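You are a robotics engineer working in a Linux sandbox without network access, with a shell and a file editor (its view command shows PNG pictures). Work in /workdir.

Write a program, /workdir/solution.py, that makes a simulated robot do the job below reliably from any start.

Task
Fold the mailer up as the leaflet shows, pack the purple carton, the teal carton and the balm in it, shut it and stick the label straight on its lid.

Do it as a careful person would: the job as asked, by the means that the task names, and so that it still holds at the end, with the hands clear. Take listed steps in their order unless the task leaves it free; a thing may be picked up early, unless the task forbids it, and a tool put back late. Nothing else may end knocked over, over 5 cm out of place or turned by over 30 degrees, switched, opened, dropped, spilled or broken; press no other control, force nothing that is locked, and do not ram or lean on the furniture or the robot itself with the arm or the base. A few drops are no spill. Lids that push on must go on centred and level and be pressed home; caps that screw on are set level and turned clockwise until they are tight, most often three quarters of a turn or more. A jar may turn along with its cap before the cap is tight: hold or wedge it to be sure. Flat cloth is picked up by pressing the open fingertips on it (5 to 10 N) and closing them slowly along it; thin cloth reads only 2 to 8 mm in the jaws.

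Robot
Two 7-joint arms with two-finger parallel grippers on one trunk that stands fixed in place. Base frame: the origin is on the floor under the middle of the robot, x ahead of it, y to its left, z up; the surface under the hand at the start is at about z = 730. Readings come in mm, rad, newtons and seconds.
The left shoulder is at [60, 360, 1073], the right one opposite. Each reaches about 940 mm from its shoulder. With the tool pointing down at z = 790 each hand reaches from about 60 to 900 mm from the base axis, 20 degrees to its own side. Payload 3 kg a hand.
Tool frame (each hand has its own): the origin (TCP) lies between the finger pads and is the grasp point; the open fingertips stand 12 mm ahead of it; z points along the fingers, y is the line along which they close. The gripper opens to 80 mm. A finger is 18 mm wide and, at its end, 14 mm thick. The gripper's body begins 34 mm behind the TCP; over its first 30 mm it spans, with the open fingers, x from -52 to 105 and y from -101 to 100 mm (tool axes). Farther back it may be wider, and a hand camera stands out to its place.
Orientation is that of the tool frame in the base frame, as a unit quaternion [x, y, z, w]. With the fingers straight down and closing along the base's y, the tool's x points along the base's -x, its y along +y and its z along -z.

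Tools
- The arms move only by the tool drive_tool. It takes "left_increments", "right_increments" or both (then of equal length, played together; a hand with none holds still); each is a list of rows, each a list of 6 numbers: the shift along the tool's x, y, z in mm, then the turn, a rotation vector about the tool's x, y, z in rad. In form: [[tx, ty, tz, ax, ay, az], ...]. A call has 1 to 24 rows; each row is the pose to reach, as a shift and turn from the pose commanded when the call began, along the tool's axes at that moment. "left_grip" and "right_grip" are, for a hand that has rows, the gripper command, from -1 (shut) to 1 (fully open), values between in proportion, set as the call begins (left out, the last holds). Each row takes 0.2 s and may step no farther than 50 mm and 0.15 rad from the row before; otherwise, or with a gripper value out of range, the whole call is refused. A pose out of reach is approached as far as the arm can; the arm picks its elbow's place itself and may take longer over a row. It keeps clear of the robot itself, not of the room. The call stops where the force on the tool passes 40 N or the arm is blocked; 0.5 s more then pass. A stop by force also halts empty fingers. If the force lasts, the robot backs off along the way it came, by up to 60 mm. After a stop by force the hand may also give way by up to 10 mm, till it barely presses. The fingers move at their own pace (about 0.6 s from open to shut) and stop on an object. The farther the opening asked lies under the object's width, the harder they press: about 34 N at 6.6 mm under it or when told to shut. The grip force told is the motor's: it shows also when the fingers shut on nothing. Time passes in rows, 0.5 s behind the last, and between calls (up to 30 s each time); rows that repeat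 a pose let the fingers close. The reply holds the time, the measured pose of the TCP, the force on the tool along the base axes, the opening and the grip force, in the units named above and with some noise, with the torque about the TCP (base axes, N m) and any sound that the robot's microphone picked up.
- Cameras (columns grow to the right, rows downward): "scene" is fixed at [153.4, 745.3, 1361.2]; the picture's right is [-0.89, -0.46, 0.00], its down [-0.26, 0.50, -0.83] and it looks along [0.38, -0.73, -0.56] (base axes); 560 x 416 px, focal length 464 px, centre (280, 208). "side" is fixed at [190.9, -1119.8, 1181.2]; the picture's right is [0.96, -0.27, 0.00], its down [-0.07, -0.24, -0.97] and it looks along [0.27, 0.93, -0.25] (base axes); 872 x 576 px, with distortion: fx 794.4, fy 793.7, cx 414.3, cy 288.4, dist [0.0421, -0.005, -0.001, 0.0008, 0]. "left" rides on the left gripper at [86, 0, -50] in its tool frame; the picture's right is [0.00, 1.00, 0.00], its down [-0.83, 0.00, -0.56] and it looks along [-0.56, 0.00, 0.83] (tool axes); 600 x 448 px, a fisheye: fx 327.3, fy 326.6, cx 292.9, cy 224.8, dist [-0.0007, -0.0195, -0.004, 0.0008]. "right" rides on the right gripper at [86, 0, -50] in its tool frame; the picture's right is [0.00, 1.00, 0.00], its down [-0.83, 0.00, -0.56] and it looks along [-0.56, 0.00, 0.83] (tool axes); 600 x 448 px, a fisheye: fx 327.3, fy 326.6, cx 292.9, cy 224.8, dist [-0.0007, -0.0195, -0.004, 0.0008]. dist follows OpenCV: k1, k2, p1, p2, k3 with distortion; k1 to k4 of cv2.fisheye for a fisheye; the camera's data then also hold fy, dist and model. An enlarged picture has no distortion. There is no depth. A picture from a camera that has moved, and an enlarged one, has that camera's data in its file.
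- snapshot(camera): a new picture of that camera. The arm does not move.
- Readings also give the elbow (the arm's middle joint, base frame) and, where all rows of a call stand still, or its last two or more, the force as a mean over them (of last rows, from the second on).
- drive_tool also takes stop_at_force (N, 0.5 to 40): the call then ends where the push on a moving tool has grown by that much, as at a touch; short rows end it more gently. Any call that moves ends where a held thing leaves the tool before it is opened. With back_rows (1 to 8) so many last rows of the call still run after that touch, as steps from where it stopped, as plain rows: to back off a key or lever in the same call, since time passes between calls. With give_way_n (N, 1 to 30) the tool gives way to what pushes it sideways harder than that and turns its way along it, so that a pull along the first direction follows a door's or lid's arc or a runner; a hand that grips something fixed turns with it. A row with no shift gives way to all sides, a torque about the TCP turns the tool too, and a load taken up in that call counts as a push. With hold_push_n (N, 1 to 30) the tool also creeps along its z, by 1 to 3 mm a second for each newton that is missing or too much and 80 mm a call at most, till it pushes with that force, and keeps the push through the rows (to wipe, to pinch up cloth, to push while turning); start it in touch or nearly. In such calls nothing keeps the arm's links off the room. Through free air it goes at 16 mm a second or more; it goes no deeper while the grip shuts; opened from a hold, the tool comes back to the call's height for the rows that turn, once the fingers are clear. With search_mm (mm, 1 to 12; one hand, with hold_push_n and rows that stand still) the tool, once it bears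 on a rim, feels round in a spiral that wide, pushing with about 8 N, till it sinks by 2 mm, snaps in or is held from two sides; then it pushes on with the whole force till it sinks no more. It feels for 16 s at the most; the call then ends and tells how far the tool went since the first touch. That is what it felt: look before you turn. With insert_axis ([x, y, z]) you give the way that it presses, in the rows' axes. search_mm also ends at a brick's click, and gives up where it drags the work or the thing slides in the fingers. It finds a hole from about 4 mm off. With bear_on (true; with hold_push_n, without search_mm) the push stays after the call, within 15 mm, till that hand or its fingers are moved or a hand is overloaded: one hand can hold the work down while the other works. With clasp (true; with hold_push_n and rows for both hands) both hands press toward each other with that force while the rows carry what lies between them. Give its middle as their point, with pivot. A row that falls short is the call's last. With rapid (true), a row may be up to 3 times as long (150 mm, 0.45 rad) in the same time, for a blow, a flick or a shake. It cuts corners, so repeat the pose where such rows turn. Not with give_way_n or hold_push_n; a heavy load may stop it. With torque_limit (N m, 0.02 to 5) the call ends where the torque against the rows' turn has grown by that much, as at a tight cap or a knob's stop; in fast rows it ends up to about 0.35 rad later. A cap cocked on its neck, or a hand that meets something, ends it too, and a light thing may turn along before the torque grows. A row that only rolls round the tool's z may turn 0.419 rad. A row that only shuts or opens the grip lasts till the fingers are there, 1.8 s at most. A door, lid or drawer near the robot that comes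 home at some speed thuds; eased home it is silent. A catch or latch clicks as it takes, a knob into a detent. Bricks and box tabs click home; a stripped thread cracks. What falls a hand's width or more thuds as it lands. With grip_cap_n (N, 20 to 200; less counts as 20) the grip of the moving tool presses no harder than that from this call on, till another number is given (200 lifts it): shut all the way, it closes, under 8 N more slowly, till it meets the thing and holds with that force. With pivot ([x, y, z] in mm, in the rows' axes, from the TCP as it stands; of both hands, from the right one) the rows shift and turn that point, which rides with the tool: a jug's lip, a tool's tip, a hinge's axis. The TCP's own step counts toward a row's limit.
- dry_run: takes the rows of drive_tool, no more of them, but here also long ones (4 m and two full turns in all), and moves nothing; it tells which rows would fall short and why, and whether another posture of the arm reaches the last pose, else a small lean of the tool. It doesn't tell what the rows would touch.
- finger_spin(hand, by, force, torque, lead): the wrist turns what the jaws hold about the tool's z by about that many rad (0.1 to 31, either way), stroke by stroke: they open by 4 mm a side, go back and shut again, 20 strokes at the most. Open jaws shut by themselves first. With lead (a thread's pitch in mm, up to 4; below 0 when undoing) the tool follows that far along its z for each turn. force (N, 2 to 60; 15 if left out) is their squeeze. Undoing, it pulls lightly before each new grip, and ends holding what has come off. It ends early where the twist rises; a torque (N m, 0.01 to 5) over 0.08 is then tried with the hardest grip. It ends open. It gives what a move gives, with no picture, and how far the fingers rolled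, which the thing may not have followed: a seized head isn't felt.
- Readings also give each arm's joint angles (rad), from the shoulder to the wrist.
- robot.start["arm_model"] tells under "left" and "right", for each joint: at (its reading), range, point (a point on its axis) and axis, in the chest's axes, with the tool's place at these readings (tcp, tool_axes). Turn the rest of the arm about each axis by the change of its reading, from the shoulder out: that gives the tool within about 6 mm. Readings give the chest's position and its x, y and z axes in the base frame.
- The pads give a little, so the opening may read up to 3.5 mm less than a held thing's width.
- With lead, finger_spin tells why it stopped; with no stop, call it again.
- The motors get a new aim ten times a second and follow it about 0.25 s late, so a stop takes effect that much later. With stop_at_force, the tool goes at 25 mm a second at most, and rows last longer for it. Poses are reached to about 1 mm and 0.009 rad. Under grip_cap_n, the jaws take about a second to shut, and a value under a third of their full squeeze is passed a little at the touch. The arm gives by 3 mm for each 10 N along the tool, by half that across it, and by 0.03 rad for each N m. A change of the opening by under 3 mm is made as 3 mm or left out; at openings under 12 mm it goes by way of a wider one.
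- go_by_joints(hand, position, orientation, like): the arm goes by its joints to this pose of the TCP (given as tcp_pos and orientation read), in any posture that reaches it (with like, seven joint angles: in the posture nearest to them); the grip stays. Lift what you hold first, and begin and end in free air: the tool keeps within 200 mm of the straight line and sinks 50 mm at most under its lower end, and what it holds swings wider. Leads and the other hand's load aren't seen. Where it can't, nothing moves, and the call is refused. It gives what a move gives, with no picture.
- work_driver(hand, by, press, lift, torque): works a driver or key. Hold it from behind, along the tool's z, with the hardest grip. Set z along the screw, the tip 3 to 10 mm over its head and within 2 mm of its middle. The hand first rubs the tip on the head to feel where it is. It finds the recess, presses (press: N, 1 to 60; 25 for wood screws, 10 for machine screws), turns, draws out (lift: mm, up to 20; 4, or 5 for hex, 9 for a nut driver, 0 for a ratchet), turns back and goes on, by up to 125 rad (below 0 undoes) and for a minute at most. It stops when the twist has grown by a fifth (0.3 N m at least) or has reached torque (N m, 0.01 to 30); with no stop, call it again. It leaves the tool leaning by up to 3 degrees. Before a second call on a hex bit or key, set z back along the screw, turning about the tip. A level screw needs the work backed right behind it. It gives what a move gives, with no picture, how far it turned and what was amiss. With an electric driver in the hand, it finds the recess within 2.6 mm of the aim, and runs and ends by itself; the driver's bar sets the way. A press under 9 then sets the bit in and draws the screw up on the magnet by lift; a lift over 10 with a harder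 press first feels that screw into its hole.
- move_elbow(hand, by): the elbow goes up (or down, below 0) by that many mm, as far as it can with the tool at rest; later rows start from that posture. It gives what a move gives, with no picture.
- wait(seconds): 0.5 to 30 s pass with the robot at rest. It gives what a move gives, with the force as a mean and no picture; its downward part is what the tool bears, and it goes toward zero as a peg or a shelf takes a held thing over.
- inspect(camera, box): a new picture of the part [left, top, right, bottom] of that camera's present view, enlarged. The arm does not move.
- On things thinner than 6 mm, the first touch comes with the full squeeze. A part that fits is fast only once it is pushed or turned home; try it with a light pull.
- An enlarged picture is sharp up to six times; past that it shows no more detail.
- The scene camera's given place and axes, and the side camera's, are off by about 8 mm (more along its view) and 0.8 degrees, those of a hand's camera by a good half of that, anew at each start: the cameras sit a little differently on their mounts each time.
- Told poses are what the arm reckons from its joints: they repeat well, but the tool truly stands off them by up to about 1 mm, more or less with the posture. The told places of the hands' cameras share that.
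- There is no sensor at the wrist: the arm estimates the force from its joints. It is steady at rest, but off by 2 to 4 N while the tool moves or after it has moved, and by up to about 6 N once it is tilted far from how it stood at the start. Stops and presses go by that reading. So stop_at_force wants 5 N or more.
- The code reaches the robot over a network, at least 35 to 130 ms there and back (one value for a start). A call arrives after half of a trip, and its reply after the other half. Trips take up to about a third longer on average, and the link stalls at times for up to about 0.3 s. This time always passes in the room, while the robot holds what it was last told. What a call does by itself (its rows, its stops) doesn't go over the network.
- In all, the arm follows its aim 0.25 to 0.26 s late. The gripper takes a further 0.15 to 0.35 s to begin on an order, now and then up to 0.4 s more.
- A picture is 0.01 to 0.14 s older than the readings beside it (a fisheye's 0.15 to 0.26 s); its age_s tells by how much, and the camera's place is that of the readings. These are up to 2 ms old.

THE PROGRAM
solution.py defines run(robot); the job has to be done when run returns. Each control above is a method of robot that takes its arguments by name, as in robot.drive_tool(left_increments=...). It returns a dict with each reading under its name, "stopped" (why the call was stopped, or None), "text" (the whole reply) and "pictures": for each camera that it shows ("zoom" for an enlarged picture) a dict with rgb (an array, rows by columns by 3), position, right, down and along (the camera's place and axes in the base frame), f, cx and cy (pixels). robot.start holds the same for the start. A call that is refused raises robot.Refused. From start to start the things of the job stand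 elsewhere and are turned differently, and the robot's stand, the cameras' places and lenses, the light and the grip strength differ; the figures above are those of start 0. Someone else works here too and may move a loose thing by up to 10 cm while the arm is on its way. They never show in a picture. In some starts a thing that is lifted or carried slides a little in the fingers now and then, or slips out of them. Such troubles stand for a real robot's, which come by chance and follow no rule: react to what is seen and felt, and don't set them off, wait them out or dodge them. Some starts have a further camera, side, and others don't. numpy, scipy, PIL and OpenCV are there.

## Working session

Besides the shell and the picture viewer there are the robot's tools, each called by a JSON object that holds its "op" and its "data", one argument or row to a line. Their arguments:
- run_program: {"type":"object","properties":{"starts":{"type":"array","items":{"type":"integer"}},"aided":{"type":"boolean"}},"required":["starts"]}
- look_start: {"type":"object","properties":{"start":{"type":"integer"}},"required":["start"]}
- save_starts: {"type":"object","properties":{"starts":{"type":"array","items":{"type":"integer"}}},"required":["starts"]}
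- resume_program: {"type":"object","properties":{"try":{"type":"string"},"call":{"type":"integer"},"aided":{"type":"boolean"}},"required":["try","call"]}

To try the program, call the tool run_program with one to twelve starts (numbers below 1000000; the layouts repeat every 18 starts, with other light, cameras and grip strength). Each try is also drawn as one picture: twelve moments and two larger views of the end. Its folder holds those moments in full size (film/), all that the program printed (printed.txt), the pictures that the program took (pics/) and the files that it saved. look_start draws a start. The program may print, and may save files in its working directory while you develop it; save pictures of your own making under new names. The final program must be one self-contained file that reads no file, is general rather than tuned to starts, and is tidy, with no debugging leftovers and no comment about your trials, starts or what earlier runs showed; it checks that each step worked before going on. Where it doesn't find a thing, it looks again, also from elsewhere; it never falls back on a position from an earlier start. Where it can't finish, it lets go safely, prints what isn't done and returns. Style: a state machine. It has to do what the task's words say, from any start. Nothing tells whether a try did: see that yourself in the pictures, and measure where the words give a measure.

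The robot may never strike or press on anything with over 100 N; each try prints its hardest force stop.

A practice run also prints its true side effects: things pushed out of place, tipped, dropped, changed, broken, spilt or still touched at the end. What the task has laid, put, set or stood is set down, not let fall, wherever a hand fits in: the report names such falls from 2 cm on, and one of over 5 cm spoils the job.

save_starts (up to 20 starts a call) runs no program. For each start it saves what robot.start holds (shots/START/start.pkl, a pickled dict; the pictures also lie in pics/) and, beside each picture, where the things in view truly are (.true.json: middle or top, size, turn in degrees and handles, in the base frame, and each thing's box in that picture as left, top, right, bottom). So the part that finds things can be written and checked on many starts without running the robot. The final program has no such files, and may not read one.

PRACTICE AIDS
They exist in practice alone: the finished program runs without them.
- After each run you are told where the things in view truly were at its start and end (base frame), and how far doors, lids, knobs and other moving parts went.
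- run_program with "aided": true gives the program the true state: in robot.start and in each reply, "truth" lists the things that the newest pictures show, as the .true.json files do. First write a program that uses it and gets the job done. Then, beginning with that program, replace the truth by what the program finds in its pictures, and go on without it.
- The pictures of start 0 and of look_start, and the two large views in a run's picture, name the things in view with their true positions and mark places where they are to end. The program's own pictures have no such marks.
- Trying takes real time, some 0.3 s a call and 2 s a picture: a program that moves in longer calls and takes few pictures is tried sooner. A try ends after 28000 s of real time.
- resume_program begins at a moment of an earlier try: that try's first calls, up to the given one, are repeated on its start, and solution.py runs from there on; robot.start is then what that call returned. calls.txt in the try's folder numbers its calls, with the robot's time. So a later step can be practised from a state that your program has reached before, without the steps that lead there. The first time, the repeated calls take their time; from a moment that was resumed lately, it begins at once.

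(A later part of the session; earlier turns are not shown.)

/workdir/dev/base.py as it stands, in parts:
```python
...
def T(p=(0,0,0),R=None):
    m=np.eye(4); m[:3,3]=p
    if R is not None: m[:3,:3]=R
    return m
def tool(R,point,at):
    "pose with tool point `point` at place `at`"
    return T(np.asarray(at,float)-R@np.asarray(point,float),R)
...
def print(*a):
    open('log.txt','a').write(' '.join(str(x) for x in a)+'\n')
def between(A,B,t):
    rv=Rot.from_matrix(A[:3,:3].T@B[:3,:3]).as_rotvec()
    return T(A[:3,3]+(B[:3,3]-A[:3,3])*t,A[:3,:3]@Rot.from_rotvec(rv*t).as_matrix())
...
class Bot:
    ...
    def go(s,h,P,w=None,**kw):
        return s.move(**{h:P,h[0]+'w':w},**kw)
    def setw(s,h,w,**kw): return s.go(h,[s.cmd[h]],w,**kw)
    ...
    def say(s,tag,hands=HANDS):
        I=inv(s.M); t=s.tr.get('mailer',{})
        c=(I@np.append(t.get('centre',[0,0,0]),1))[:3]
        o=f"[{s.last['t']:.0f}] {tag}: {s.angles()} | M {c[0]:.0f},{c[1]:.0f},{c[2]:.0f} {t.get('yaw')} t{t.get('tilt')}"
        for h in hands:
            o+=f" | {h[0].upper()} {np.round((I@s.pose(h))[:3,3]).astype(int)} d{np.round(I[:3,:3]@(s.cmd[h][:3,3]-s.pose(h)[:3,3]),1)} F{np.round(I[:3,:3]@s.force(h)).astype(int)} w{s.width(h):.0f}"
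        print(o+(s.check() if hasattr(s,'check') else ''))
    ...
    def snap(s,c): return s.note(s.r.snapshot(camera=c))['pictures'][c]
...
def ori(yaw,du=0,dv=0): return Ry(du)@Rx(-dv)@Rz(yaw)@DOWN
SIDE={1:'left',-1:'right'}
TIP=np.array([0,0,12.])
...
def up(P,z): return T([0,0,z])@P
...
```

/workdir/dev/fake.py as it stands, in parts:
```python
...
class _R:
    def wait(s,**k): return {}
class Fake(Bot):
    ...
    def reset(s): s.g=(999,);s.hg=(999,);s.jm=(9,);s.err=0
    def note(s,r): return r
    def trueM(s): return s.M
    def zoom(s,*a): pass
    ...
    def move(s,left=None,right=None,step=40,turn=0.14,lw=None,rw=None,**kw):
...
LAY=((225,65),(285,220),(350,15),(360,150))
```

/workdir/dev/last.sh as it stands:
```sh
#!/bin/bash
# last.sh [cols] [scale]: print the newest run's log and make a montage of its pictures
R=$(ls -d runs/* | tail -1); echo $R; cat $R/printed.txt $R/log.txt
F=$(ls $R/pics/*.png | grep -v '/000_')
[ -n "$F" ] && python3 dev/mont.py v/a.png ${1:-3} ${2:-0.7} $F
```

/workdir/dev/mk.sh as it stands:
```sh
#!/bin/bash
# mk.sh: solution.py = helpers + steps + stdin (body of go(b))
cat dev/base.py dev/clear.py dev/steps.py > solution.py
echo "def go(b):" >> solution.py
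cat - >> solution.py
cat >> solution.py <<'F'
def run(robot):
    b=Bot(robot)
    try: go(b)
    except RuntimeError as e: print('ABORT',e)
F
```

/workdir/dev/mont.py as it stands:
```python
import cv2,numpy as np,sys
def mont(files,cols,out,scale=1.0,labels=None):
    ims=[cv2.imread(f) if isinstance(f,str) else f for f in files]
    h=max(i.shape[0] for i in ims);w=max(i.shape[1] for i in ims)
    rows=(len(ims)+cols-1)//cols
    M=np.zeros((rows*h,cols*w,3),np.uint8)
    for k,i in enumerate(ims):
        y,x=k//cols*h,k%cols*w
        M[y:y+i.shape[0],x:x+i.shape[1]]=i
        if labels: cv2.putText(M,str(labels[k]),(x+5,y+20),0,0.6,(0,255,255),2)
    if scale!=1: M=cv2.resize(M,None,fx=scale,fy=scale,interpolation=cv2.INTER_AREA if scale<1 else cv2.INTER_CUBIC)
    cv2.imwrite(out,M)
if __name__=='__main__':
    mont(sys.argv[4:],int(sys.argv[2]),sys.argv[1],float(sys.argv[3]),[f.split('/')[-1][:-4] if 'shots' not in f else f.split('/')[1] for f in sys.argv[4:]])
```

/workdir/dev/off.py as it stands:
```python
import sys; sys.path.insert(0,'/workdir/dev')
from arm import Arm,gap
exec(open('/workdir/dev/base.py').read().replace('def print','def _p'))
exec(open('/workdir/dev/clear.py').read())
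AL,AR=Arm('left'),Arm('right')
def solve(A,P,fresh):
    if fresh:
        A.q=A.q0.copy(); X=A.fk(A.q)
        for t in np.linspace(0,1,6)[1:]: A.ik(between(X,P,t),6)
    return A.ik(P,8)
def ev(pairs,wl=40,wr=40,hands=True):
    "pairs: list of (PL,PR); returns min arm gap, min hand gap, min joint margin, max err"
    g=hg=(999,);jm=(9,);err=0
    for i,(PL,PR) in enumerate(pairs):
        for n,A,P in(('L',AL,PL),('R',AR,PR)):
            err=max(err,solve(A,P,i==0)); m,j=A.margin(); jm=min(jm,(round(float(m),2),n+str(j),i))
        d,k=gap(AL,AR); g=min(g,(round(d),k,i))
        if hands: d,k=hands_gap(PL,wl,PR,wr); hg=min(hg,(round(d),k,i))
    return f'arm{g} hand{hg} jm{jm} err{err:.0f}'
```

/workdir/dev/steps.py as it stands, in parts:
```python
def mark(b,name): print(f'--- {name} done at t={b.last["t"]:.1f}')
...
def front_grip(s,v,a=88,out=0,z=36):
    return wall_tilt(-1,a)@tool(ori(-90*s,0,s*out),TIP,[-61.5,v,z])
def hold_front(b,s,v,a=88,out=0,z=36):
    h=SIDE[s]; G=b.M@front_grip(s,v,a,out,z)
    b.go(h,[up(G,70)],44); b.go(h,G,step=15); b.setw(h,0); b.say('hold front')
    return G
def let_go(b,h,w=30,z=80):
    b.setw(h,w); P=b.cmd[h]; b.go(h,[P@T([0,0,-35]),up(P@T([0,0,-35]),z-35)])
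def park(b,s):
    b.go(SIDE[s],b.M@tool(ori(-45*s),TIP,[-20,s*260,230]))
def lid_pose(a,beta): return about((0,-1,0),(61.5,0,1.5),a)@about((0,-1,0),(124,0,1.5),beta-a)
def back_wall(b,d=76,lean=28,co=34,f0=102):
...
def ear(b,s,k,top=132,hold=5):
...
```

```bash
cd /workdir; cat dev/steps.py; cat dev/clear.py; cat dev/fake.py; cat /tmp/a.py
```

```text
def mark(b,name): print(f'--- {name} done at t={b.last["t"]:.1f}')
EAR=dict(u=85,v=95,L=57,pre=4.5,tilt=-8,r=44)
WING=dict(u=198,v=87,L=54,pre=6.5,tilt=0,r=42)
def raise_pair(b,F):
    M=b.trueM(); w=60
    def L(s,a,pre): return M@tool(ori(0,0,s*4),[0,s*w/2,12],[F['u'],s*(F['v']+(F['L']-pre)*cosd(a)+1.5*sind(a)),(F['L']-pre)*sind(a)+0.5])
    b.move(**both(lambda s:[up(L(s,0,-6),45),up(L(s,0,-6),6)]),lw=w,rw=w)
    b.move(**both(lambda s:[L(s,0,-6),L(s,0,F['pre'])]),step=4); b.say('in')
    b.move(**both(lambda s:[L(s,a,F['pre']) for a in (8,16,24,31)]),step=5); b.say('s1')
    b.move(**both(lambda s:[L(s,20,1),L(s,12,-8),up(L(s,12,-8),35)]),step=12); b.say('s1 off')
def crease_pair(b,F,hold=0):
    M=b.M
    def P(s,a,r,dz=12,lean=0):
        return M@tool(ori(-90*s,F['tilt']*min(1,a/90),s*lean),[-9,0,12],[F['u'],s*(F['v']+r*cosd(a)+1.5*sind(a)),max(1,1.5+r*sind(a)-1.5*cosd(a)-dz)])
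    L=F['L']
    b.move(**both(lambda s:[up(P(s,0,L+6),60),up(P(s,0,L+6),8)]),lw=0,rw=0); b.move(**both(lambda s:P(s,0,L+6)),step=4); b.say('ready')
    b.move(**both(lambda s:[P(s,a,L-p) for a,p in ((5,1),(15,2),(30,2),(45,1),(60,0),(75,0))]+[P(s,90,L,L-F['r'])]),step=8); b.say('90')
    b.move(**both(lambda s:[P(s,a,F['r'],0,(a-90)*.2) for a in range(100,171,10)]),step=8); b.say('170')
    if hold: b.note(b.r.wait(seconds=hold)); b.say('held')
    b.move(**both(lambda s:[P(s,a,F['r'],0,(a-90)*.2) for a in range(160,79,-20)]),step=16); b.say('rel')
    b.move(**both(lambda s:up(b.cmd[SIDE[s]],40)))
def front_wall(b,top=152,hold=6):
    M=b.trueM(); w=56; lean=12
    H=M@tool(ori(-90,-2,22),[9,0,12],[92,55,4])
    def P(a,pre=0):
        r=np.interp(a,[78,110],[55.5,46])
        if a<=78: d,r=7,62.5-pre
        else: d=0
        return M@tool(ori(90,-lean,-15),[0,w/2,12-d],[-61.5-r*cosd(a)-1.5*sind(a),-42,1.5+r*sind(a)-1.5*cosd(a)])
    b.move(left=up(H,80),right=up(P(0,-8),80),lw=80,rw=w)
    b.move(left=up(H,8),right=up(P(0,-8),20)); press(b,'left',H,8); b.say('hold')
    b.go('right',[P(0,-8),P(0,0),P(0,3)],step=8); b.say('in')
    for A in ((5,10),(15,20,30),(40,50,60),(70,78,90,100),(110,120,130),(top,)):
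        b.go('right',[P(a,np.interp(a,[0,15,45],[3,3,0])) for a in A],step=8); b.say(f'a={A[-1]}')
    b.note(b.r.wait(seconds=hold))
    b.go('right',[P(a) for a in range(top-15,79,-15)]+[P(70,-6)],step=14); b.say('rel')
    b.move(left=up(H,100),right=up(b.cmd['right'],80)); b.say('up')

def about(axis,point,a): return tool(Rot.from_rotvec(np.radians(a)*np.array(axis,float)).as_matrix(),point,point)
def wall_tilt(k,a): return about((0,k,0),(k*61.5,0,1.5),90-a)
def front_grip(s,v,a=88,out=0,z=36):
    return wall_tilt(-1,a)@tool(ori(-90*s,0,s*out),TIP,[-61.5,v,z])
def hold_front(b,s,v,a=88,out=0,z=36):
    h=SIDE[s]; G=b.M@front_grip(s,v,a,out,z)
    b.go(h,[up(G,70)],44); b.go(h,G,step=15); b.setw(h,0); b.say('hold front')
    return G
def let_go(b,h,w=30,z=80):
    b.setw(h,w); P=b.cmd[h]; b.go(h,[P@T([0,0,-35]),up(P@T([0,0,-35]),z-35)])
def park(b,s):
    b.go(SIDE[s],b.M@tool(ori(-45*s),TIP,[-20,s*260,230]))
def lid_pose(a,beta): return about((0,-1,0),(61.5,0,1.5),a)@about((0,-1,0),(124,0,1.5),beta-a)
def back_wall(b,d=76,lean=28,co=34,f0=102):
    M=b.trueM()
    G=tool(ori(0,lean),TIP,[124+d,-87,19])
    b.go('right',up(M@G,70),40)
    hold_front(b,1,-28,88,0,32)
    b.go('right',M@G,step=15); b.setw('right',0); b.say('wing')
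    F=lambda a:M@front_grip(1,-28,a,0,32)
    b.go('left',F(f0))
    for A,f in ((((8,10),(16,22),(24,co)),f0),(((32,co),(40,co),(50,co-4)),f0-5),(((65,25),(80,20),(100,15)),85),(((115,10),(125,6),(140,4)),78)):
        b.move(right=[M@lid_pose(*a)@G for a in A],left=[between(b.cmd['left'],F(f),t/3) for t in(1,2,3)],step=8); b.say(f'a={A[-1]}')
    b.note(b.r.wait(seconds=7)); b.say('held')
    b.go('right',[M@lid_pose(*a)@G for a in((120,6),(100,6),(75,2))],step=8); b.say('back')
    let_go(b,'right'); b.say('off')
def ear(b,s,k,top=132,hold=5):
    h=SIDE[s]; r=36
    yaw,lean,start={(1,1):(-90,8,0),(-1,1):(90,8,0),(-1,-1):(90,-15,0),(1,-1):(90,0,14)}[s,k]
    G=tool(ori(yaw,0,s*lean),TIP,[k*61.5,s*(95+r),46])
    P=lambda t,a=86:b.M@wall_tilt(k,a)@about((0,0,s*k),(k*61.5,s*95,0),t)@G
    a0=76 if k>0 else 88
    b.go(h,up(P(start,a0),75),56); b.go(h,P(start,a0),step=15); b.setw(h,0); b.say(f'ear {s} {k}')
    b.go(h,[P(t) for t in np.linspace(start,top,9)],turn=0.13); b.say('twisted')
    b.note(b.r.wait(seconds=hold))
    b.go(h,[P(t) for t in np.linspace(top,78,4)]); let_go(b,h,24); b.say('ear done')
def prelift(b,s,G,top=62):
    "the hand on side -s holds the front wall"
    h=SIDE[-s]; P=lambda a:b.M@about((-s,0,0),(0,s*98.4,1.5),a)@inv(b.M)@G
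    b.go(h,[P(a) for a in np.linspace(0,top,9)[1:]],step=20); b.say('rolled')
    b.note(b.r.wait(seconds=4))
    b.go(h,[P(a) for a in np.linspace(top,0,9)[1:]],step=20); b.say('prelifted')

# ---- practice only: clearance checks
def _panels():
    P={'base':(None,None,None,[(-61.5,-98.3),(61.5,-98.3),(61.5,98.3),(-61.5,98.3)])}
    rect=lambda a,b,c,d:[(a,c),(b,c),(b,d),(a,d)]
    P['front wall']=('base',(-61.5,0),(0,1),rect(-124,-61.5,-95,95))
    P['back wall']=('base',(61.5,0),(0,-1),rect(61.5,124,-95,95))
    P['lid']=('back wall',(124,0),(0,-1),rect(124,244,-87,87))
    P['tuck flap']=('lid',(244,0),(0,-1),[(244,-83),(285,-83),(300,-68),(300,68),(285,83),(244,83)])
    for s,n in((1,'left'),(-1,'right')):
        m=lambda pts:[(u,s*v) for u,v in pts]
        for k,w in((-1,'front'),(1,'back')):
            P[f'{n} {w} ear']=(w+' wall',(0,s*95),(s,0),m([(k*64,95),(k*121,95),(k*119,130),(k*106,152),(k*64,152)]))
        P[n+' lid wing']=('lid',(0,s*87),(s,0),m([(127,87),(238,87),(219,141),(178,141),(146,120)]))
        P[n+' outer wall']=('base',(0,s*98.4),(s,0),m(rect(-63,63,98.4,161)))
        P[n+' wall top']=(n+' outer wall',(0,s*161),(s,0),m(rect(-60,60,161,168)))
        P[n+' inner wall']=(n+' wall top',(0,s*168),(s,0),m([(-60,168),(60,168),(56.5,229.5),(-56.5,229.5)]))
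    return P
_P=_panels()
def _frames(ang):
    F={}
    for n,(par,pt,ax,_) in _P.items():
        if par is None: F[n]=np.eye(4); continue
        R=Rot.from_rotvec(np.radians(ang.get(n,0))*np.array([*ax,0.])).as_matrix()
        F[n]=F[par]@tool(R,[*pt,1.5],[*pt,1.5])
    return F
def _fill(poly,step=5):
    poly=np.array(poly,np.float32); lo,hi=poly.min(0),poly.max(0)
    pts=[(x,y) for x in np.arange(lo[0],hi[0],step*2) for y in np.arange(lo[1],hi[1],step*2) if cv2.pointPolygonTest(poly,(float(x),float(y)),False)>=0]
    for a,c in zip(poly,np.roll(poly,-1,0)):
        pts+=list(np.linspace(a,c,int(np.linalg.norm(a-c)/3)+2))
    return np.c_[np.array(pts),np.full(len(pts),1.5),np.ones(len(pts))]
_PP={n:_fill(p[3]) for n,p in _P.items()}
def _boxes(w):
    B={'body':[(-21,21,-98,98,-46,-34),(-31,31,-102,102,-85,-46),(-31,31,-70,70,-100,-85)],'box':[(-52,-30,-20,20,-78,-42)],
       'cam':[(78,105,-16,16,-74,-46),(30,80,-10,10,-85,-58)],'wrist':[(-44,44,-30,30,-270,-100),(-30,30,-44,44,-270,-100)]}
    B['finger']=[(-10.5,10.5,*sorted((s*w/2,s*(w/2+y))),z0,z1) for s in(1,-1) for y,z0,z1 in((18,-14,-5.5),(25,-34,-14))]
    B['tip']=[(-9,9,*sorted((s*w/2,s*(w/2+13.2))),-5.5,12) for s in(1,-1)]
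    return {k:np.array(v,float) for k,v in B.items()}
def _sd(pts,bx):
    c=(bx[:,0::2]+bx[:,1::2])/2; e=(bx[:,1::2]-bx[:,0::2])/2
    q=np.abs(pts[:,None,:3]-c)-e
    return (np.linalg.norm(np.maximum(q,0),axis=2)+np.minimum(q.max(2),0)).min()
def _edges(bx):
    o=[]
    for b in bx:
        for i in range(3):
            t=np.linspace(b[2*i],b[2*i+1],int((b[2*i+1]-b[2*i])/7)+2); j,k=(i+1)%3,(i+2)%3
            for a in b[2*j:2*j+2]:
                for c in b[2*k:2*k+2]:
                    p=np.ones((len(t),4)); p[:,i]=t; p[:,j]=a; p[:,k]=c; o.append(p)
    return np.vstack(o)
def hands_gap(A,wa,B,wb):
    if np.linalg.norm(A[:3,3]-B[:3,3])>480: return 999,''
    best=(999,'')
    for X,wx,Y,wy,f in((A,wa,B,wb,0),(B,wb,A,wa,1)):
        by=_boxes(wy); al=np.vstack(list(by.values()))
        for n,bx in _boxes(wx).items():
            p=_edges(bx)@(inv(Y)@X).T; d=_sd(p,al)
            if d<best[0]: m=min(by,key=lambda k:_sd(p,by[k])); best=(d,f'{m}/{n}' if f else f'{n}/{m}')
    return best
def card_gaps(H,w,ang,limit=4):
    F=_frames(ang); o=[]
    for part,bx in _boxes(w).items():
        if part=='tip': continue
        z=(_edges(bx)@H.T)[:,2].min()
        if z<limit: o.append(f'{part}/table {z:.0f}')
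        for n in _P:
            d=_sd(_PP[n]@(inv(H)@F[n]).T,bx)-1.5
            if d<limit: o.append(f'{part}/{n} {d:.0f}')
    return o
def _check(s):
    ang={n[7:]:t['now'] for n,t in s.tr.items() if 'now' in t and n.startswith('mailer ')}
    t=s.tr['mailer']; I=inv(T([t['centre'][0],t['centre'][1],730],Rz(t['yaw']+90)))
    o=[h[0].upper()+':'+x for h in HANDS if s.pose(h)[2,3]<1020 for x in card_gaps(I@s.pose(h),s.width(h),ang)]
    d,n=hands_gap(s.pose('left'),s.width('left'),s.pose('right'),s.width('right'))
    if d<15: o.append(f'HANDS {n} {d:.0f}')
    return ' !'+', '.join(o) if o else ''
Bot.check=_check
exec(open('/workdir/dev/off.py').read())
class _R:
    def wait(s,**k): return {}
class Fake(Bot):
    def __init__(s,M,quiet=False):
        s.M=M; s.r=_R(); s.last={'t':0}; s.w={'left':80,'right':80}; s.A={'left':AL,'right':AR}; s.quiet=quiet
        for A in (AL,AR): A.q=A.q0.copy()
        s.cmd={h:s.A[h].fk(s.A[h].q) for h in HANDS}; s.reset()
    def reset(s): s.g=(999,);s.hg=(999,);s.jm=(9,);s.err=0
    def note(s,r): return r
    def trueM(s): return s.M
    def zoom(s,*a): pass
    def pose(s,h): return s.cmd[h]
    def move(s,left=None,right=None,step=40,turn=0.14,lw=None,rw=None,**kw):
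        paths={h:([p] if isinstance(p,np.ndarray) else list(p)) for h,p in zip(HANDS,(left,right)) if p is not None}
        n=max(len(p) for p in paths.values())
        for p in paths.values(): p+= [p[-1]]*(n-len(p))
        if lw is not None: s.w['left']=lw
        if rw is not None: s.w['right']=rw
        for k in range(n):
            m=1; prev=dict(s.cmd)
            for h in paths:
                d,a=apart(prev[h],paths[h][k]); m=max(m,math.ceil(d/45),math.ceil(a/.25))
            for j in range(1,m+1):
                for h in paths:
                    s.cmd[h]=between(prev[h],paths[h][k],j/m); s.err=max(s.err,s.A[h].ik(s.cmd[h],7)); mm,jj=s.A[h].margin(); s.jm=min(s.jm,(round(float(mm),2),h[0]+str(jj)))
                d,kk=gap(AL,AR); s.g=min(s.g,(round(d),kk))
                if j==m or j%2==0:
                    d,kk=hands_gap(s.cmd['left'],s.w['left'],s.cmd['right'],s.w['right']); s.hg=min(s.hg,(round(d),kk))
        return s.last
    def say(s,tag,hands=None):
        bad=s.g[0]<28 or s.hg[0]<8 or s.jm[0]<0.12 or s.err>2
        if bad or not s.quiet: print('  ','!!' if bad else '  ',tag,'arm',s.g,'hand',s.hg,'jm',s.jm,'err%.0f'%s.err)
        s.reset()
exec(open('/workdir/dev/steps.py').read())
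def mark(b,n): pass
LAY=((225,65),(285,220),(350,15),(360,150))
exec(open('/workdir/dev/fake.py').read())
for edge,yc in LAY:
    print(edge,yc); b=Fake(T([edge+110,yc,730]),True)
    b.move(left=b.M@tool(ori(-90),TIP,[0,130,100]),right=b.M@tool(ori(90),TIP,[0,-130,100]))
    front_wall(b); raise_pair(b,WING); crease_pair(b,WING,2); back_wall(b); park(b,-1); let_go(b,'left')
    b.M=T([min(500,edge+200),yc,730])
    G=hold_front(b,1,66,88,20); ear(b,-1,1); ear(b,-1,-1); park(b,-1); prelift(b,-1,G)
    let_go(b,'left'); park(b,1); G=hold_front(b,-1,-66,88,20); ear(b,1,1); ear(b,1,-1); park(b,1); prelift(b,1,G)
```

```bash
cd /workdir; ls runs | tail -5; grep -n "66\.[0-9]" runs/036_start0/calls.txt | head; tail -25 runs/036_start0/calls.txt | cut -c1-150; cat runs/036_start0/log.txt | cut -c1-220
```

```text
032_start0
033_start0
034_start0
035_start0
036_start0
35:35 66.1 s drive_tool
19 30.1 s drive_tool
20 31.9 s drive_tool
21 33.1 s drive_tool
22 39.6 s wait
23 41.4 s drive_tool
24 42.6 s drive_tool
25 45.9 s drive_tool
26 47.7 s drive_tool
27 49.9 s drive_tool
28 51.5 s drive_tool
29 54.9 s drive_tool
30 55.8 s drive_tool
31 58.8 s drive_tool
32 61.0 s drive_tool
33 63.6 s wait
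34 65.2 s drive_tool
35 66.1 s drive_tool
36 69.1 s drive_tool
37 71.3 s drive_tool
38 72.8 s drive_tool
39 74.2 s drive_tool
40 75.8 s drive_tool
41 77.2 s drive_tool
42 78.3 s drive_tool
43 80.8 s drive_tool
[22] hold:  | M 0,0,1 -90.0 t0 | L [92 51 18] d[-2.5 0.5 -7.5] F[ 0  1 20] w80 | R [-105  -44   30] d[-0.3 0.7 0.2] F[-1  0  0] w56
[24] in:  | M 0,0,1 -90.0 t0 | L [92 52 18] d[-2.6 0.3 -7.4] F[ 0  1 20] w80 | R [-98 -44  11] d[3.1 0.2 -0.6] F[-9 -2  5] w57
[25] a=10: FW=6 | M 1,0,2 -89.0 t1 | L [92 52 18] d[-2.8 0.1 -7.6] F[ 2  1 17] w79 | R [-96 -45  19] d[2.2 1.4 1.8] F[-5 -4  0] w57
[26] a=30: BW=4 FW=12 | M 1,0,6 -89.0 t4 | L [92 52 19] d[-3.2 0.2 -8.3] F[ 3  1 21] w79 | R [-93 -45  39] d[3.9 1.8 2.5] F[-11  -4  -2] w58
[28] a=60: FW=55 | M 2,0,2 -89.0 t0 | L [93 52 18] d[-3.5 -0.1 -7.5] F[ 3  2 19] w79 | R [-69 -44  64] d[0.9 1.0 1.9] F[-4 -3  0] w57
[30] a=100: FW=95 | M 2,0,1 -89.0 t0 | L [93 52 18] d[-3.4 -0.1 -7.4] F[ 4  1 18] w79 | R [-31 -45  67] d[1.5 -0.5 -0.1] F[-6  0  1] w56
[32] a=130: FW=128 | M 2,0,1 -89.0 t0 | L [93 52 18] d[-3.4 -0.1 -7.4] F[ 3  1 19] w79 | R [ -9 -44  56] d[0.6 -0.9 -0.9] F[-3  2  4] w56
[33] a=152: FW=143 RFE=-15 | M 2,0,1 -89.0 t0 | L [93 52 18] d[-3.4 -0.1 -7.5] F[ 4  1 18] w79 | R [  0 -44  48] d[3.1 -1.1 -6.0] F[-7  0 13] w57 !L:body/front wall 4
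[41] rel: FW=86 RFE=-12 | M 2,0,1 -89.0 t0 | L [92 52 18] d[-3.3 -0.1 -7.4] F[ 3  1 18] w79 | R [-59 -44  76] d[-0.8 0.3 0.4] F[0 0 0] w56
[43] up: FW=86 LFE=-12 RFE=-12 | M 1,0,2 -89.0 t0 | L [ 91  52 118] d[0.3 -0.3 0.3] F[-1  0  0] w80 | R [-59 -44 155] d[-0.6 0.5 0.8] F[0 0 0] w56
--- front done at t=42.6
[48] in:  | M 0,0,2 -89.0 t0 | L [199 111  15] d[-0.7 -5.7 -0.5] F[-1 13  4] w62 | R [ 200 -110   15] d[-1.7 4.2 -0.4] F[ -2 -11   4] w62
[50] s1: LLW=28 RLW=26 | M 0,0,2 -89.0 t0 | L [199 105  40] d[-0.9 -5.6 -0.8] F[-1 13  4] w62 | R [ 200 -104   39] d[-1.9 4.4 0.1] F[  1 -12   2] w62 !HANDS body/body 10
[52] s1 off: LLW=9 RLW=9 | M -1,0,2 -89.0 t0 | L [198 119  62] d[-0.2 0.2 0.6] F[1 0 0] w60 | R [ 199 -118   62] d[-0.9 -0.7 0.6] F[ 0 -1 -2] w60
[56] ready: LLW=9 RLW=9 | M -1,0,2 -89.0 t0 | L [199 156  13] d[-0.6 0.3 0.3] F[2 0 1] w0 | R [ 199 -155   13] d[-0.8 -0.6 0.4] F[0 0 1] w0
[59] 90: LLW=90 RLW=90 | M -1,0,2 -89.0 t0 | L [198  97  56] d[-0.4 0.0 -0.4] F[-2  2  2] w0 | R [199 -97  56] d[-0.7 -0.2 -0.4] F[ 1 -3  3] w0
[61] 170: LLW=172 RLW=172 | M -1,0,2 -89.0 t0 | L [199  58  21] d[-0.8 0.2 -1.3] F[-2  2  4] w0 | R [199 -57  21] d[-0.8 -0.5 -1.7] F[ 0 -2  4] w0
[64] held: LLW=172 RLW=172 | M -1,0,2 -89.0 t0 | L [199  58  21] d[-0.8 0.2 -1.3] F[-2  2  4] w0 | R [199 -57  21] d[-0.8 -0.5 -1.7] F[ 0 -2  4] w0
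[65] rel: LLW=97 RLW=97 | M -1,0,2 -89.0 t0 | L [198 104  55] d[-0.2 0.2 -0.3] F[0 1 0] w0 | R [ 199 -103   54] d[-0.8 -0.9 0.5] F[1 0 0] w0
--- wings done at t=66.1
[74] hold front: FW=87 LFE=-12 RFE=-12 RLW=97 | M 1,-0,2 -89.0 t0 | L [-62 -29  44] d[-0.7 0.7 0.4] F[1 1 2] w3 | R [188 -86  96] d[-0.8 -0.8 0.7] F[ 0 -1  0] w40 !L:finger/front wall -0
[77] wing: FW=87 LFE=-12 RFE=-12 RLW=90 | M 1,-0,2 -89.0 t0 | L [-62 -29  44] d[-0.7 0.7 0.4] F[1 1 1] w3 | R [188 -86  27] d[-0.9 -0.8 0.2] F[ 2 -2  1] w3 !L:finger/front wall -0, R:body/right lid wing 1, R:finger/right
  TEXT right hand out of reach, approached as far as the arm can: row 8 (row 8: the arm would meet the other arm; short by 9.0 mm and 0.087 rad)
ABORT reach
```

```bash
cd /workdir; cat dev/arm.py dev/off.py dev/cam.py
```

```text
"offline arm model: FK, incremental IK, sphere clearances"
import pickle,numpy as np
from scipy.spatial.transform import Rotation as Rot
_d=pickle.load(open('/workdir/shots/0/start.pkl','rb')); AM=_d['arm_model']; CH=np.array([0,0,1073.])
class Arm:
    def __init__(s,h):
        m=AM[h]; s.q0=np.array(m['at']); s.p=np.array(m['point'])+CH; s.a=np.array(m['axis']); s.a/=np.linalg.norm(s.a,axis=1)[:,None]
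        s.rng=np.array(m['range']); s.T0=np.eye(4); s.T0[:3,3]=np.array(m['tcp'])+CH; s.T0[:3,:3]=Rot.from_matrix(np.array(m['tool_axes']).T).as_matrix()
        sg=1 if h=="left" else -1; W=s.p[4]; a5,a6,a7=sg*s.a[4],s.a[5],sg*s.a[6]; J=s.p[6]+a7*107; E=s.p[3]; a4=s.a[3]
        S=[(5,W-a6*k,55) for k in(40,72)]+[(5,W-a6*92+a5*k,35) for k in(60,120)]+[(5,W+a5*k,60) for k in(180,240,300)]
        S+=[(6,W,52),(6,(W+J)/2,48)]+[(6,J+a7*k,44) for k in(36,0,-40)]+[(7,J+a7*k,44) for k in(-70,-90)]
        S+=[(4,E+a4*k,62) for k in(-50,50)]
        s.S=S; s.q=s.q0.copy(); s.rest=np.array([0,-0.15,0,2.3,0,1.0,0])
    def frames(s,q):
        F=[np.eye(4)]
        for i in range(7):
            R=Rot.from_rotvec(s.a[i]*(q[i]-s.q0[i])).as_matrix(); G=np.eye(4); G[:3,:3]=R; G[:3,3]=s.p[i]-R@s.p[i]; F.append(F[-1]@G)
        return F
    def fk(s,q): return s.frames(q)[7]@s.T0
    def spheres(s,q=None):
        F=s.frames(s.q if q is None else q)
        return np.array([F[l][:3,:3]@p+F[l][:3,3] for l,p,r in s.S]),np.array([r for l,p,r in s.S],float)
    def ik(s,P,it=12,k=0.15):
        q=s.q.copy()
        for n in range(it):
            F=s.frames(q); X=F[7]@s.T0
            e=np.r_[(P[:3,3]-X[:3,3])/1000,Rot.from_matrix(P[:3,:3]@X[:3,:3].T).as_rotvec()]
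            Jm=np.zeros((6,7))
            for i in range(7):
                a=F[i][:3,:3]@s.a[i]; p=F[i][:3,:3]@s.p[i]+F[i][:3,3]; Jm[:3,i]=np.cross(a,X[:3,3]-p)/1000; Jm[3:,i]=a
            Ji=Jm.T@np.linalg.inv(Jm@Jm.T+1e-5*np.eye(6))
            w=np.array([1,1,1,1,1,1,.0])
            dq=Ji@e+(k if n<it-3 else 0)*(np.eye(7)-Ji@Jm)@(w*(s.rest-q))
            q=np.clip(q+dq*min(1,0.3/max(abs(dq).max(),1e-9)),s.rng[:,0],s.rng[:,1])
        s.q=q; X=s.fk(q)
        return np.linalg.norm(X[:3,3]-P[:3,3])+200*Rot.from_matrix(P[:3,:3]@X[:3,:3].T).magnitude()
    def margin(s):
        m=np.minimum(s.q-s.rng[:,0],s.rng[:,1]-s.q); return m.min(),int(m.argmin())+1
def gap(A,B,qa=None,qb=None):
    pa,ra=A.spheres(qa); pb,rb=B.spheres(qb)
    D=np.linalg.norm(pa[:,None]-pb,axis=2)-ra[:,None]-rb; i,j=np.unravel_index(D.argmin(),D.shape)
    return D.min(),(A.S[i][0],B.S[j][0])
if __name__=='__main__':
    import json; np.set_printoptions(precision=2,suppress=True,linewidth=200)
    L,R=Arm('left'),Arm('right')
    for o in json.load(open('/workdir/runs/032_start0/joints.json')):
        e=np.linalg.norm(L.fk(o['L'])[:3,3]-np.array(o['PL'])[:3,3])
        for _ in range(4): L.ik(np.array(o['PL'])); R.ik(np.array(o['PR']))
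        print(o['tag'],'%.1f'%e,gap(L,R,o['L'],o['R']),'ik',gap(L,R),L.q-o['L'],R.q-o['R'])
import sys; sys.path.insert(0,'/workdir/dev')
from arm import Arm,gap
exec(open('/workdir/dev/base.py').read().replace('def print','def _p'))
exec(open('/workdir/dev/clear.py').read())
AL,AR=Arm('left'),Arm('right')
def solve(A,P,fresh):
    if fresh:
        A.q=A.q0.copy(); X=A.fk(A.q)
        for t in np.linspace(0,1,6)[1:]: A.ik(between(X,P,t),6)
    return A.ik(P,8)
def ev(pairs,wl=40,wr=40,hands=True):
    "pairs: list of (PL,PR); returns min arm gap, min hand gap, min joint margin, max err"
    g=hg=(999,);jm=(9,);err=0
    for i,(PL,PR) in enumerate(pairs):
        for n,A,P in(('L',AL,PL),('R',AR,PR)):
            err=max(err,solve(A,P,i==0)); m,j=A.margin(); jm=min(jm,(round(float(m),2),n+str(j),i))
        d,k=gap(AL,AR); g=min(g,(round(d),k,i))
        if hands: d,k=hands_gap(PL,wl,PR,wr); hg=min(hg,(round(d),k,i))
    return f'arm{g} hand{hg} jm{jm} err{err:.0f}'
import numpy as np, cv2, json
def load(path):
    p=json.load(open(path[:-4]+'.json')); p['rgb']=cv2.imread(path)[:,:,::-1].copy(); return p
def project(pic,P):
    P=np.asarray(P,float)-np.asarray(pic['position'])
    x,y,z=P@np.asarray(pic['right']),P@np.asarray(pic['down']),P@np.asarray(pic['along'])
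    f=pic['f'];fy=pic.get('fy',f);m=pic.get('model')
    if m=='fisheye':
        r=np.hypot(x,y)+1e-9; t=np.arctan2(r,z); k=pic['dist']
        td=t*(1+k[0]*t**2+k[1]*t**4+k[2]*t**6+k[3]*t**8)
        td=np.where(t>1.35,9,td)
        a,b=x/r*td,y/r*td
    else:
        z=np.maximum(z,1e-3)
        a,b=x/z,y/z
        if m:
            k1,k2,p1,p2,k3=pic['dist']; r2=a*a+b*b; s=1+k1*r2+k2*r2*r2+k3*r2**3
            a,b=a*s+2*p1*a*b+p2*(r2+2*a*a),b*s+p1*(r2+2*b*b)+2*p2*a*b
    return np.stack([f*a+pic['cx'],fy*b+pic['cy']],-1)
def rect(pic,o,ex,ey,w,h,res):
    j,i=np.meshgrid(np.arange(int(w/res)),np.arange(int(h/res)))
    P=np.asarray(o)+(j*res)[...,None]*np.asarray(ex)+(i*res)[...,None]*np.asarray(ey)
    uv=project(pic,P).astype(np.float32)
    return cv2.remap(pic['rgb'],uv[...,0],uv[...,1],cv2.INTER_CUBIC)
```

```bash
cd /workdir; dev/mk.sh <<'E'
    b.snap('scene'); b.trueM(); b.say('start')
    back_wall(b); park(b,-1); let_go(b,'left'); park(b,1); b.say('end'); mark(b,'back')
    b.zoom('side',[40,0,50],450); b.zoom('scene',[40,0,50],450)
E
```

```text
(no output)
```

{"op": "resume_program", "data": {
  "try": "036_start0",
  "call": 35,
  "aided": true
}}

```text
start 0: the program ran to its end; ended at 70 s after 2 calls; force stops 0; side effects: none; picture: runs/037_start0/film.png
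truly, at the start (base frame, mm): mailer middle [529.0, 147.0, 731.0], turned -106.0 degrees; purple carton middle [774.0, -134.0, 749.0], turned -12.0 degrees; mailer inside top [533.0, 146.0, 733.0], turned -106.0 degrees; teal carton middle [760.0, -189.0, 749.0], turned -15.0 degrees; balm middle [746.0, -244.0, 747.0], turned -18.0 degrees; label middle [410.0, -187.0, 805.0], turned -76.0 degrees; label feeder middle [447.0, -178.0, 767.0], turned -76.0 degrees; swatch stick middle [624.0, -368.0, 748.0], turned 89.0 degrees; swatch stick middle [658.0, -368.0, 748.0], turned 90.0 degrees; mailer front wall middle [440.0, 173.0, 731.0], turned to 0.0 degrees (shut 90.0, open 0.0); swatch stick middle [691.0, -368.0, 748.0], turned 91.0 degrees; mailer back wall middle [618.0, 121.0, 731.0], turned to -0.0 degrees (shut 90.0, open 0.0); mailer left outer wall middle [565.0, 272.0, 731.0], turned to 0.0 degrees (shut 90.0, open 0.0); mailer right outer wall middle [492.0, 23.0, 731.0], turned to 0.0 degrees (shut 90.0, open 0.0); mailer left front ear middle [475.0, 291.0, 731.0], turned to -0.0 degrees (shut 90.0, open 0.0); mailer right front ear middle [406.0, 56.0, 731.0], turned to -0.0 degrees (shut 90.0, open 0.0)
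truly, at the end (base frame, mm): mailer middle [449.0, 162.0, 732.0], turned -89.0 degrees; purple carton middle [774.0, -134.0, 749.0], turned -12.0 degrees; mailer inside top [453.0, 162.0, 733.0], turned -89.0 degrees; teal carton middle [760.0, -189.0, 749.0], turned -15.0 degrees; balm middle [746.0, -244.0, 747.0], turned -18.0 degrees; label middle [410.0, -187.0, 805.0], turned -76.0 degrees; mailer left lid wing middle [633.0, 250.0, 755.0], turned to 96.8 degrees (shut 90.0, open 0.0); mailer right lid wing middle [636.0, 81.0, 755.0], turned to 97.1 degrees (shut 90.0, open 0.0); mailer lid middle [634.0, 165.0, 731.0], turned to 0.0 degrees (shut 90.0, open 0.0); mailer left back ear middle [539.0, 286.0, 732.0], turned to 0.0 degrees (shut 90.0, open 0.0); mailer right back ear middle [543.0, 42.0, 732.0], turned to 0.2 degrees (shut 90.0, open 0.0); mailer tuck flap middle [721.0, 167.0, 732.0], turned to 0.0 degrees (shut 90.0, open 0.0); mailer back wall middle [542.0, 164.0, 732.0], turned to -0.0 degrees (shut 90.0, open 0.0); mailer left outer wall middle [447.0, 292.0, 732.0], turned to 0.0 degrees (shut 90.0, open 0.0); mailer right outer wall middle [451.0, 32.0, 732.0], turned to 0.0 degrees (shut 90.0, open 0.0); mailer left wall top middle [447.0, 327.0, 732.0], turned to 0.1 degrees (shut 90.0, open 0.0)
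truly, parts that move: mailer front wall turns from 90 (shut) to 0 (open) degrees: 0 at the start, 0 to 146.6 on the way, 85.5 at the end; mailer back wall turns from 90 (shut) to 0 (open) degrees: -0 at the start, -0 to 4.5 on the way, -0 at the end; mailer left outer wall turns from 90 (shut) to 0 (open) degrees: 0 at the start, 0 to 0.9 on the way, 0 at the end; mailer right outer wall turns from 90 (shut) to 0 (open) degrees: 0 at the start, 0 to 0.7 on the way, 0 at the end; mailer left front ear turns from 90 (shut) to 0 (open) degrees: -0 at the start, -12.1 to -0 on the way, -12.1 at the end; mailer right front ear turns from 90 (shut) to 0 (open) degrees: -0 at the start, -27.9 to -0 on the way, -12.1 at the end; mailer left wall top turns from 90 (shut) to 0 (open) degrees: 0.1 at the start, 0.1 to 0.1 on the way, 0.1 at the end; mailer right wall top turns from 90 (shut) to 0 (open) degrees: 0.1 at the start, 0.1 to 0.1 on the way, 0.1 at the end
```

```bash
cd /workdir; dev/last.sh 2 0.8 | cut -c1-330
```

```text
runs/037_start0
[66] start: LLW=97 RLW=97 | M 0,0,2 -89.0 t0 | L [199 104  95] d[0.0 0.0 0.0] F[-1  2  0] w0 | R [ 200 -103   95] d[0.0 0.0 0.0] F[0 0 0] w0
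  TEXT right hand out of reach, approached as far as the arm can: row 9 (row 9: the arm is stretched; short by 3.0 mm and 0.14 rad)
ABORT reach
```

```bash
cd /workdir; python3 - <<'E'
import re
s=open('dev/steps.py').read()
a=s.index('def back_wall'); e=s.index('def ear(')
s=s[:a]+'''def back_wall(b,s=1,yaw=0,d=76,lean=20,co=30,f0=100,hv=-14,out=14,hz=38,top=142):
    M=b.trueM(); h,o=SIDE[s],SIDE[-s]
    G=tool(ori(yaw,lean),TIP,[124+d,s*87,19])
    b.go(h,up(M@G,70),40)
    hold_front(b,-s,hv,88,out,hz)
    b.go(h,M@G,step=15); b.setw(h,0); b.say('wing')
    F=lambda a:M@front_grip(-s,hv,a,out,hz)
    b.go(o,F(f0))
    for A,f in ((((8,10),(16,22),(24,co)),f0),(((32,co),(40,co),(50,co-4)),f0-5),(((65,25),(80,20),(100,15)),85),(((115,10),(128,6),(top,4)),78)):
        b.move(**{h:[M@lid_pose(*a)@G for a in A],o:[between(b.cmd[o],F(f),t/3) for t in(1,2,3)]},step=8); b.say(f'a={A[-1]}')
    b.note(b.r.wait(seconds=7)); b.say('held')
    b.go(h,[M@lid_pose(*a)@G for a in((120,6),(100,6),(80,2))],step=8); b.say('back')
    let_go(b,h); b.say('off')
'''+s[e:]
open('dev/steps.py','w').write(s)
E
cat > /tmp/b.py <<'E'
exec(open('/workdir/dev/fake.py').read())
import sys
for kw in (dict(),dict(lean=28),dict(lean=10),dict(hv=-30),dict(hv=14,lean=28)):
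  print(kw)
  for edge,yc in LAY+((400,150),):
    print(edge,yc); b=Fake(T([edge+110,yc,730]),True)
    b.move(left=b.M@tool(ori(-90),TIP,[199,104,85]),right=b.M@tool(ori(90),TIP,[199,-104,85])); b.reset()
    back_wall(b,**kw)
E
python3 /tmp/b.py
```

```text
{}
225 65
285 220
   !! hold front arm (25, (5, 6)) hand (34, 'body/box') jm (0.79, 'r6') err0
   !! a=(24, 30) arm (20, (5, 6)) hand (73, 'body/body') jm (0.57, 'l4') err0
   !! a=(50, 26) arm (22, (5, 6)) hand (73, 'body/body') jm (0.54, 'l4') err0
350 15
360 150
400 150
   !! a=(24, 30) arm (26, (5, 6)) hand (73, 'body/body') jm (0.91, 'l2') err0
{'lean': 28}
225 65
285 220
   !! hold front arm (21, (5, 6)) hand (35, 'body/box') jm (0.79, 'r6') err0
350 15
360 150
400 150
   !! hold front arm (27, (5, 6)) hand (35, 'body/box') jm (0.72, 'l2') err0
{'lean': 10}
225 65
285 220
   !! hold front arm (19, (5, 6)) hand (34, 'body/body') jm (0.78, 'l4') err0
   !! a=(24, 30) arm (6, (5, 6)) hand (61, 'body/body') jm (0.46, 'l6') err0
   !! a=(50, 26) arm (5, (5, 6)) hand (62, 'body/body') jm (0.44, 'l4') err0
   !! a=(100, 15) arm (22, (5, 6)) hand (56, 'body/body') jm (0.43, 'l4') err0
350 15
360 150
   !! a=(24, 30) arm (25, (5, 6)) hand (61, 'body/body') jm (0.62, 'l6') err0
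400 150
   !! hold front arm (27, (5, 6)) hand (34, 'body/body') jm (0.82, 'r6') err0
   !! a=(24, 30) arm (20, (5, 6)) hand (61, 'body/body') jm (0.69, 'l6') err0
   !! a=(50, 26) arm (24, (5, 6)) hand (62, 'body/body') jm (0.7, 'l6') err0
{'hv': -30}
225 65
285 220
   !! hold front arm (27, (5, 6)) hand (34, 'body/box') jm (0.76, 'r6') err0
350 15
360 150
400 150
{'hv': 14, 'lean': 28}
225 65
285 220
   !! hold front arm (21, (5, 6)) hand (28, 'body/body') jm (0.82, 'l4') err0
   !! a=(24, 30) arm (14, (5, 6)) hand (53, 'cam/body') jm (0.67, 'l4') err0
   !! a=(50, 26) arm (18, (5, 6)) hand (54, 'cam/body') jm (0.63, 'l4') err0
350 15
360 150
   !! a=(24, 30) arm (18, (5, 6)) hand (53, 'cam/body') jm (0.94, 'l2') err0
   !! a=(50, 26) arm (22, (5, 6)) hand (54, 'cam/body') jm (0.92, 'r6') err0
400 150
   !! hold front arm (27, (5, 6)) hand (28, 'body/body') jm (0.72, 'l2') err0
   !! a=(24, 30) arm (17, (5, 6)) hand (53, 'cam/body') jm (0.82, 'l2') err0
   !! a=(50, 26) arm (21, (5, 6)) hand (54, 'cam/body') jm (0.96, 'r2') err0
```

```bash
cd /workdir; dev/mk.sh <<'E'
    b.snap('scene'); b.trueM(); b.say('start')
    back_wall(b,lean=24,hv=-24); park(b,1); let_go(b,'right'); park(b,-1); b.snap('scene'); b.say('end'); mark(b,'back')
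    b.zoom('side',[40,0,50],450); b.zoom('scene',[40,0,50],450)
E
```

```text
(no output)
```

{"op": "resume_program", "data": {
  "try": "036_start0",
  "call": 35,
  "aided": true
}}

```text
start 0: the program ran to its end; ended at 107 s after 25 calls; force stops 0; side effects: none; picture: runs/038_start0/film.png
truly, at the start (base frame, mm): mailer middle [529.0, 147.0, 731.0], turned -106.0 degrees; purple carton middle [774.0, -134.0, 749.0], turned -12.0 degrees; mailer inside top [533.0, 146.0, 733.0], turned -106.0 degrees; teal carton middle [760.0, -189.0, 749.0], turned -15.0 degrees; balm middle [746.0, -244.0, 747.0], turned -18.0 degrees; label middle [410.0, -187.0, 805.0], turned -76.0 degrees; label feeder middle [447.0, -178.0, 767.0], turned -76.0 degrees; swatch stick middle [624.0, -368.0, 748.0], turned 89.0 degrees; swatch stick middle [658.0, -368.0, 748.0], turned 90.0 degrees; mailer front wall middle [440.0, 173.0, 731.0], turned to 0.0 degrees (shut 90.0, open 0.0); swatch stick middle [691.0, -368.0, 748.0], turned 91.0 degrees; mailer back wall middle [618.0, 121.0, 731.0], turned to -0.0 degrees (shut 90.0, open 0.0); mailer left outer wall middle [565.0, 272.0, 731.0], turned to 0.0 degrees (shut 90.0, open 0.0); mailer right outer wall middle [492.0, 23.0, 731.0], turned to 0.0 degrees (shut 90.0, open 0.0); mailer left front ear middle [475.0, 291.0, 731.0], turned to -0.0 degrees (shut 90.0, open 0.0); mailer right front ear middle [406.0, 56.0, 731.0], turned to -0.0 degrees (shut 90.0, open 0.0)
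truly, at the end (base frame, mm): mailer middle [448.0, 162.0, 731.0], turned -89.0 degrees; purple carton middle [774.0, -134.0, 749.0], turned -12.0 degrees; mailer inside top [452.0, 162.0, 733.0], turned -89.0 degrees; teal carton middle [760.0, -189.0, 749.0], turned -15.0 degrees; balm middle [746.0, -244.0, 747.0], turned -18.0 degrees; label middle [410.0, -187.0, 805.0], turned -76.0 degrees; label feeder middle [447.0, -178.0, 767.0], turned -76.0 degrees; mailer right inner wall middle [452.0, -37.0, 732.0], turned to -0.0 degrees (shut 90.0, open 0.0); mailer left inner wall middle [444.0, 361.0, 732.0], turned to -0.0 degrees (shut 90.0, open 0.0); mailer right wall top middle [451.0, -3.0, 732.0], turned to 0.1 degrees (shut 90.0, open 0.0); mailer right front ear middle [377.0, 39.0, 760.0], turned to -12.1 degrees (shut 90.0, open 0.0); mailer left wall top middle [445.0, 327.0, 732.0], turned to 0.1 degrees (shut 90.0, open 0.0); mailer left front ear middle [372.0, 282.0, 760.0], turned to -12.1 degrees (shut 90.0, open 0.0); mailer right outer wall middle [450.0, 32.0, 732.0], turned to 0.4 degrees (shut 90.0, open 0.0); mailer left outer wall middle [445.0, 292.0, 732.0], turned to 0.4 degrees (shut 90.0, open 0.0); pink towel middle [608.0, 485.0, 753.0], its own corners [[664.0, 573.0, 733.0], [552.0, 499.0, 732.0], [489.0, 439.0, 733.0], [775.0, 494.0, 733.0]], 30% lying open
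truly, parts that move: mailer front wall turns from 90 (shut) to 0 (open) degrees: 0 at the start, 0 to 108.1 on the way, 77.9 at the end; mailer back wall turns from 90 (shut) to 0 (open) degrees: -0 at the start, -0 to 33.5 on the way, 7.9 at the end; mailer left outer wall turns from 90 (shut) to 0 (open) degrees: 0 at the start, 0 to 0.5 on the way, 0.4 at the end; mailer right outer wall turns from 90 (shut) to 0 (open) degrees: 0 at the start, 0 to 2.3 on the way, 0.4 at the end; mailer left front ear turns from 90 (shut) to 0 (open) degrees: -0 at the start, -12.1 to -0 on the way, -12.1 at the end; mailer right front ear turns from 90 (shut) to 0 (open) degrees: -0 at the start, -12.1 to -0 on the way, -12.1 at the end; mailer right lid wing turns from 90 (shut) to 0 (open) degrees: 97.1 at the start, 96.9 to 97.1 on the way, 96.9 at the end; mailer left lid wing turns from 90 (shut) to 0 (open) degrees: 96.8 at the start, 89.2 to 96.8 on the way, 89.9 at the end
```

```bash
cd /workdir; dev/last.sh 2 0.8 | cut -c1-330
```

```text
runs/038_start0
[66] start: LLW=97 RLW=97 | M 0,0,2 -89.0 t0 | L [199 104  95] d[0.0 0.0 0.0] F[-1  2  0] w0 | R [ 200 -103   95] d[0.0 0.0 0.0] F[0 0 0] w0
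[74] hold front: FW=88 LFE=-12 LLW=97 RFE=-12 | M 0,0,2 -89.0 t0 | L [205  87 100] d[-0.3 0.1 0.3] F[ 2  1 -1] w40 | R [-64 -27  48] d[0.6 0.3 1.8] F[-1  0  0] w3 !R:finger/front wall -0
[77] wing: FW=88 LFE=-12 LLW=90 RFE=-12 | M -1,1,2 -89.0 t0 | L [205  88  30] d[-0.1 -0.9 0.3] F[ 2  0 -2] w3 | R [-64 -27  48] d[0.7 0.4 1.9] F[-1 -1  0] w3 !L:body/left lid wing 4, L:finger/left lid wing -0, R:finger/front wall -0
[81] a=(24, 30): BW=12 FW=105 LFE=-12 LLW=90 L=14 RFE=-12 | M -2,0,6 -89.0 t4 | L [175  88  93] d[-0.7 -1.5 -1.2] F[4 1 1] w3 | R [-55 -28  47] d[1.6 0.9 1.6] F[-4 -1 -1] w3 !L:finger/left lid wing -1, R:finger/front wall -4
[82] a=(50, 26): BW=12 FW=108 LFE=-12 LLW=90 L=7 RFE=-12 ROW=2 | M -8,1,13 -88.0 t11 | L [166  90 114] d[-4.4 -2.8 -3.2] F[11  5  4] w3 | R [-61 -28  48] d[4.1 1.1 1.6] F[-11  -4   2] w3 !R:finger/front wall -4
[84] a=(100, 15): BW=34 FW=87 LFE=-12 LLW=90 L=22 RFE=-12 | M -7,0,1 -88.0 t0 | L [127  89 118] d[-6.0 -1.9 -6.5] F[12  5  9] w3 | R [-70 -28  48] d[4.7 1.1 1.4] F[-10  -4   4] w3 !L:box/tuck flap 1, L:finger/left lid wing -1, R:finger/front wall -1
[87] a=(142, 4): FW=87 LFE=-12 LLW=89 L=72 RFE=-12 TF=-76 | M -15,0,2 -87.0 t0 | L [101  92  86] d[-9.9 -4.9 -12.0] F[14 11 23] w3 | R [-78 -30  48] d[6.7 2.8 0.5] F[-14 -12   6] w5 !L:body/left lid wing 1, L:box/lid -0, L:box/tuck flap -4, L:finger/left lid wing -0, R:finger/front wall -2
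[94] held: FW=87 LFE=-12 LLW=89 L=72 RFE=-12 TF=-80 | M -15,0,2 -87.0 t0 | L [99 92 86] d[-8.2 -4.7 -11.7] F[11 12 24] w3 | R [-78 -30  48] d[6.7 2.7 0.5] F[-14 -11   6] w5 !L:body/lid 3, L:body/tuck flap 3, L:body/left lid wing 1, L:box/lid -1, L:box/tuck flap -4, L:finger/left lid wing -0, R:finger/front wall -2
[97] back: BW=8 FW=76 LFE=-12 LLW=90 L=46 RFE=-12 TF=-46 | M 4,1,3 -89.0 t1 | L [150  86  93] d[2.6 0.7 1.0] F[-4 -2  0] w3 | R [-69 -27  48] d[-2.6 -0.2 0.5] F[5 3 0] w3 !L:box/tuck flap 1, L:finger/left lid wing -2, R:finger/front wall -1
[100] off: BW=8 FW=78 LFE=-12 LLW=90 L=38 RFE=-12 TF=-46 | M -1,0,2 -89.0 t0 | L [166  87 172] d[-0.4 -0.0 0.3] F[0 0 1] w30 | R [-72 -28  47] d[0.3 0.9 1.4] F[0 0 0] w3 !R:finger/front wall -1
[107] end: LFE=-12 RFE=-12 | M -1,0,1 -89.0 t0 | L [-20 260 243] d[-0.4 0.0 -1.0] F[0 1 2] w30 | R [ -21 -261  241] d[1.1 0.6 0.7] F[0 0 0] w30
--- back done at t=106.7
```

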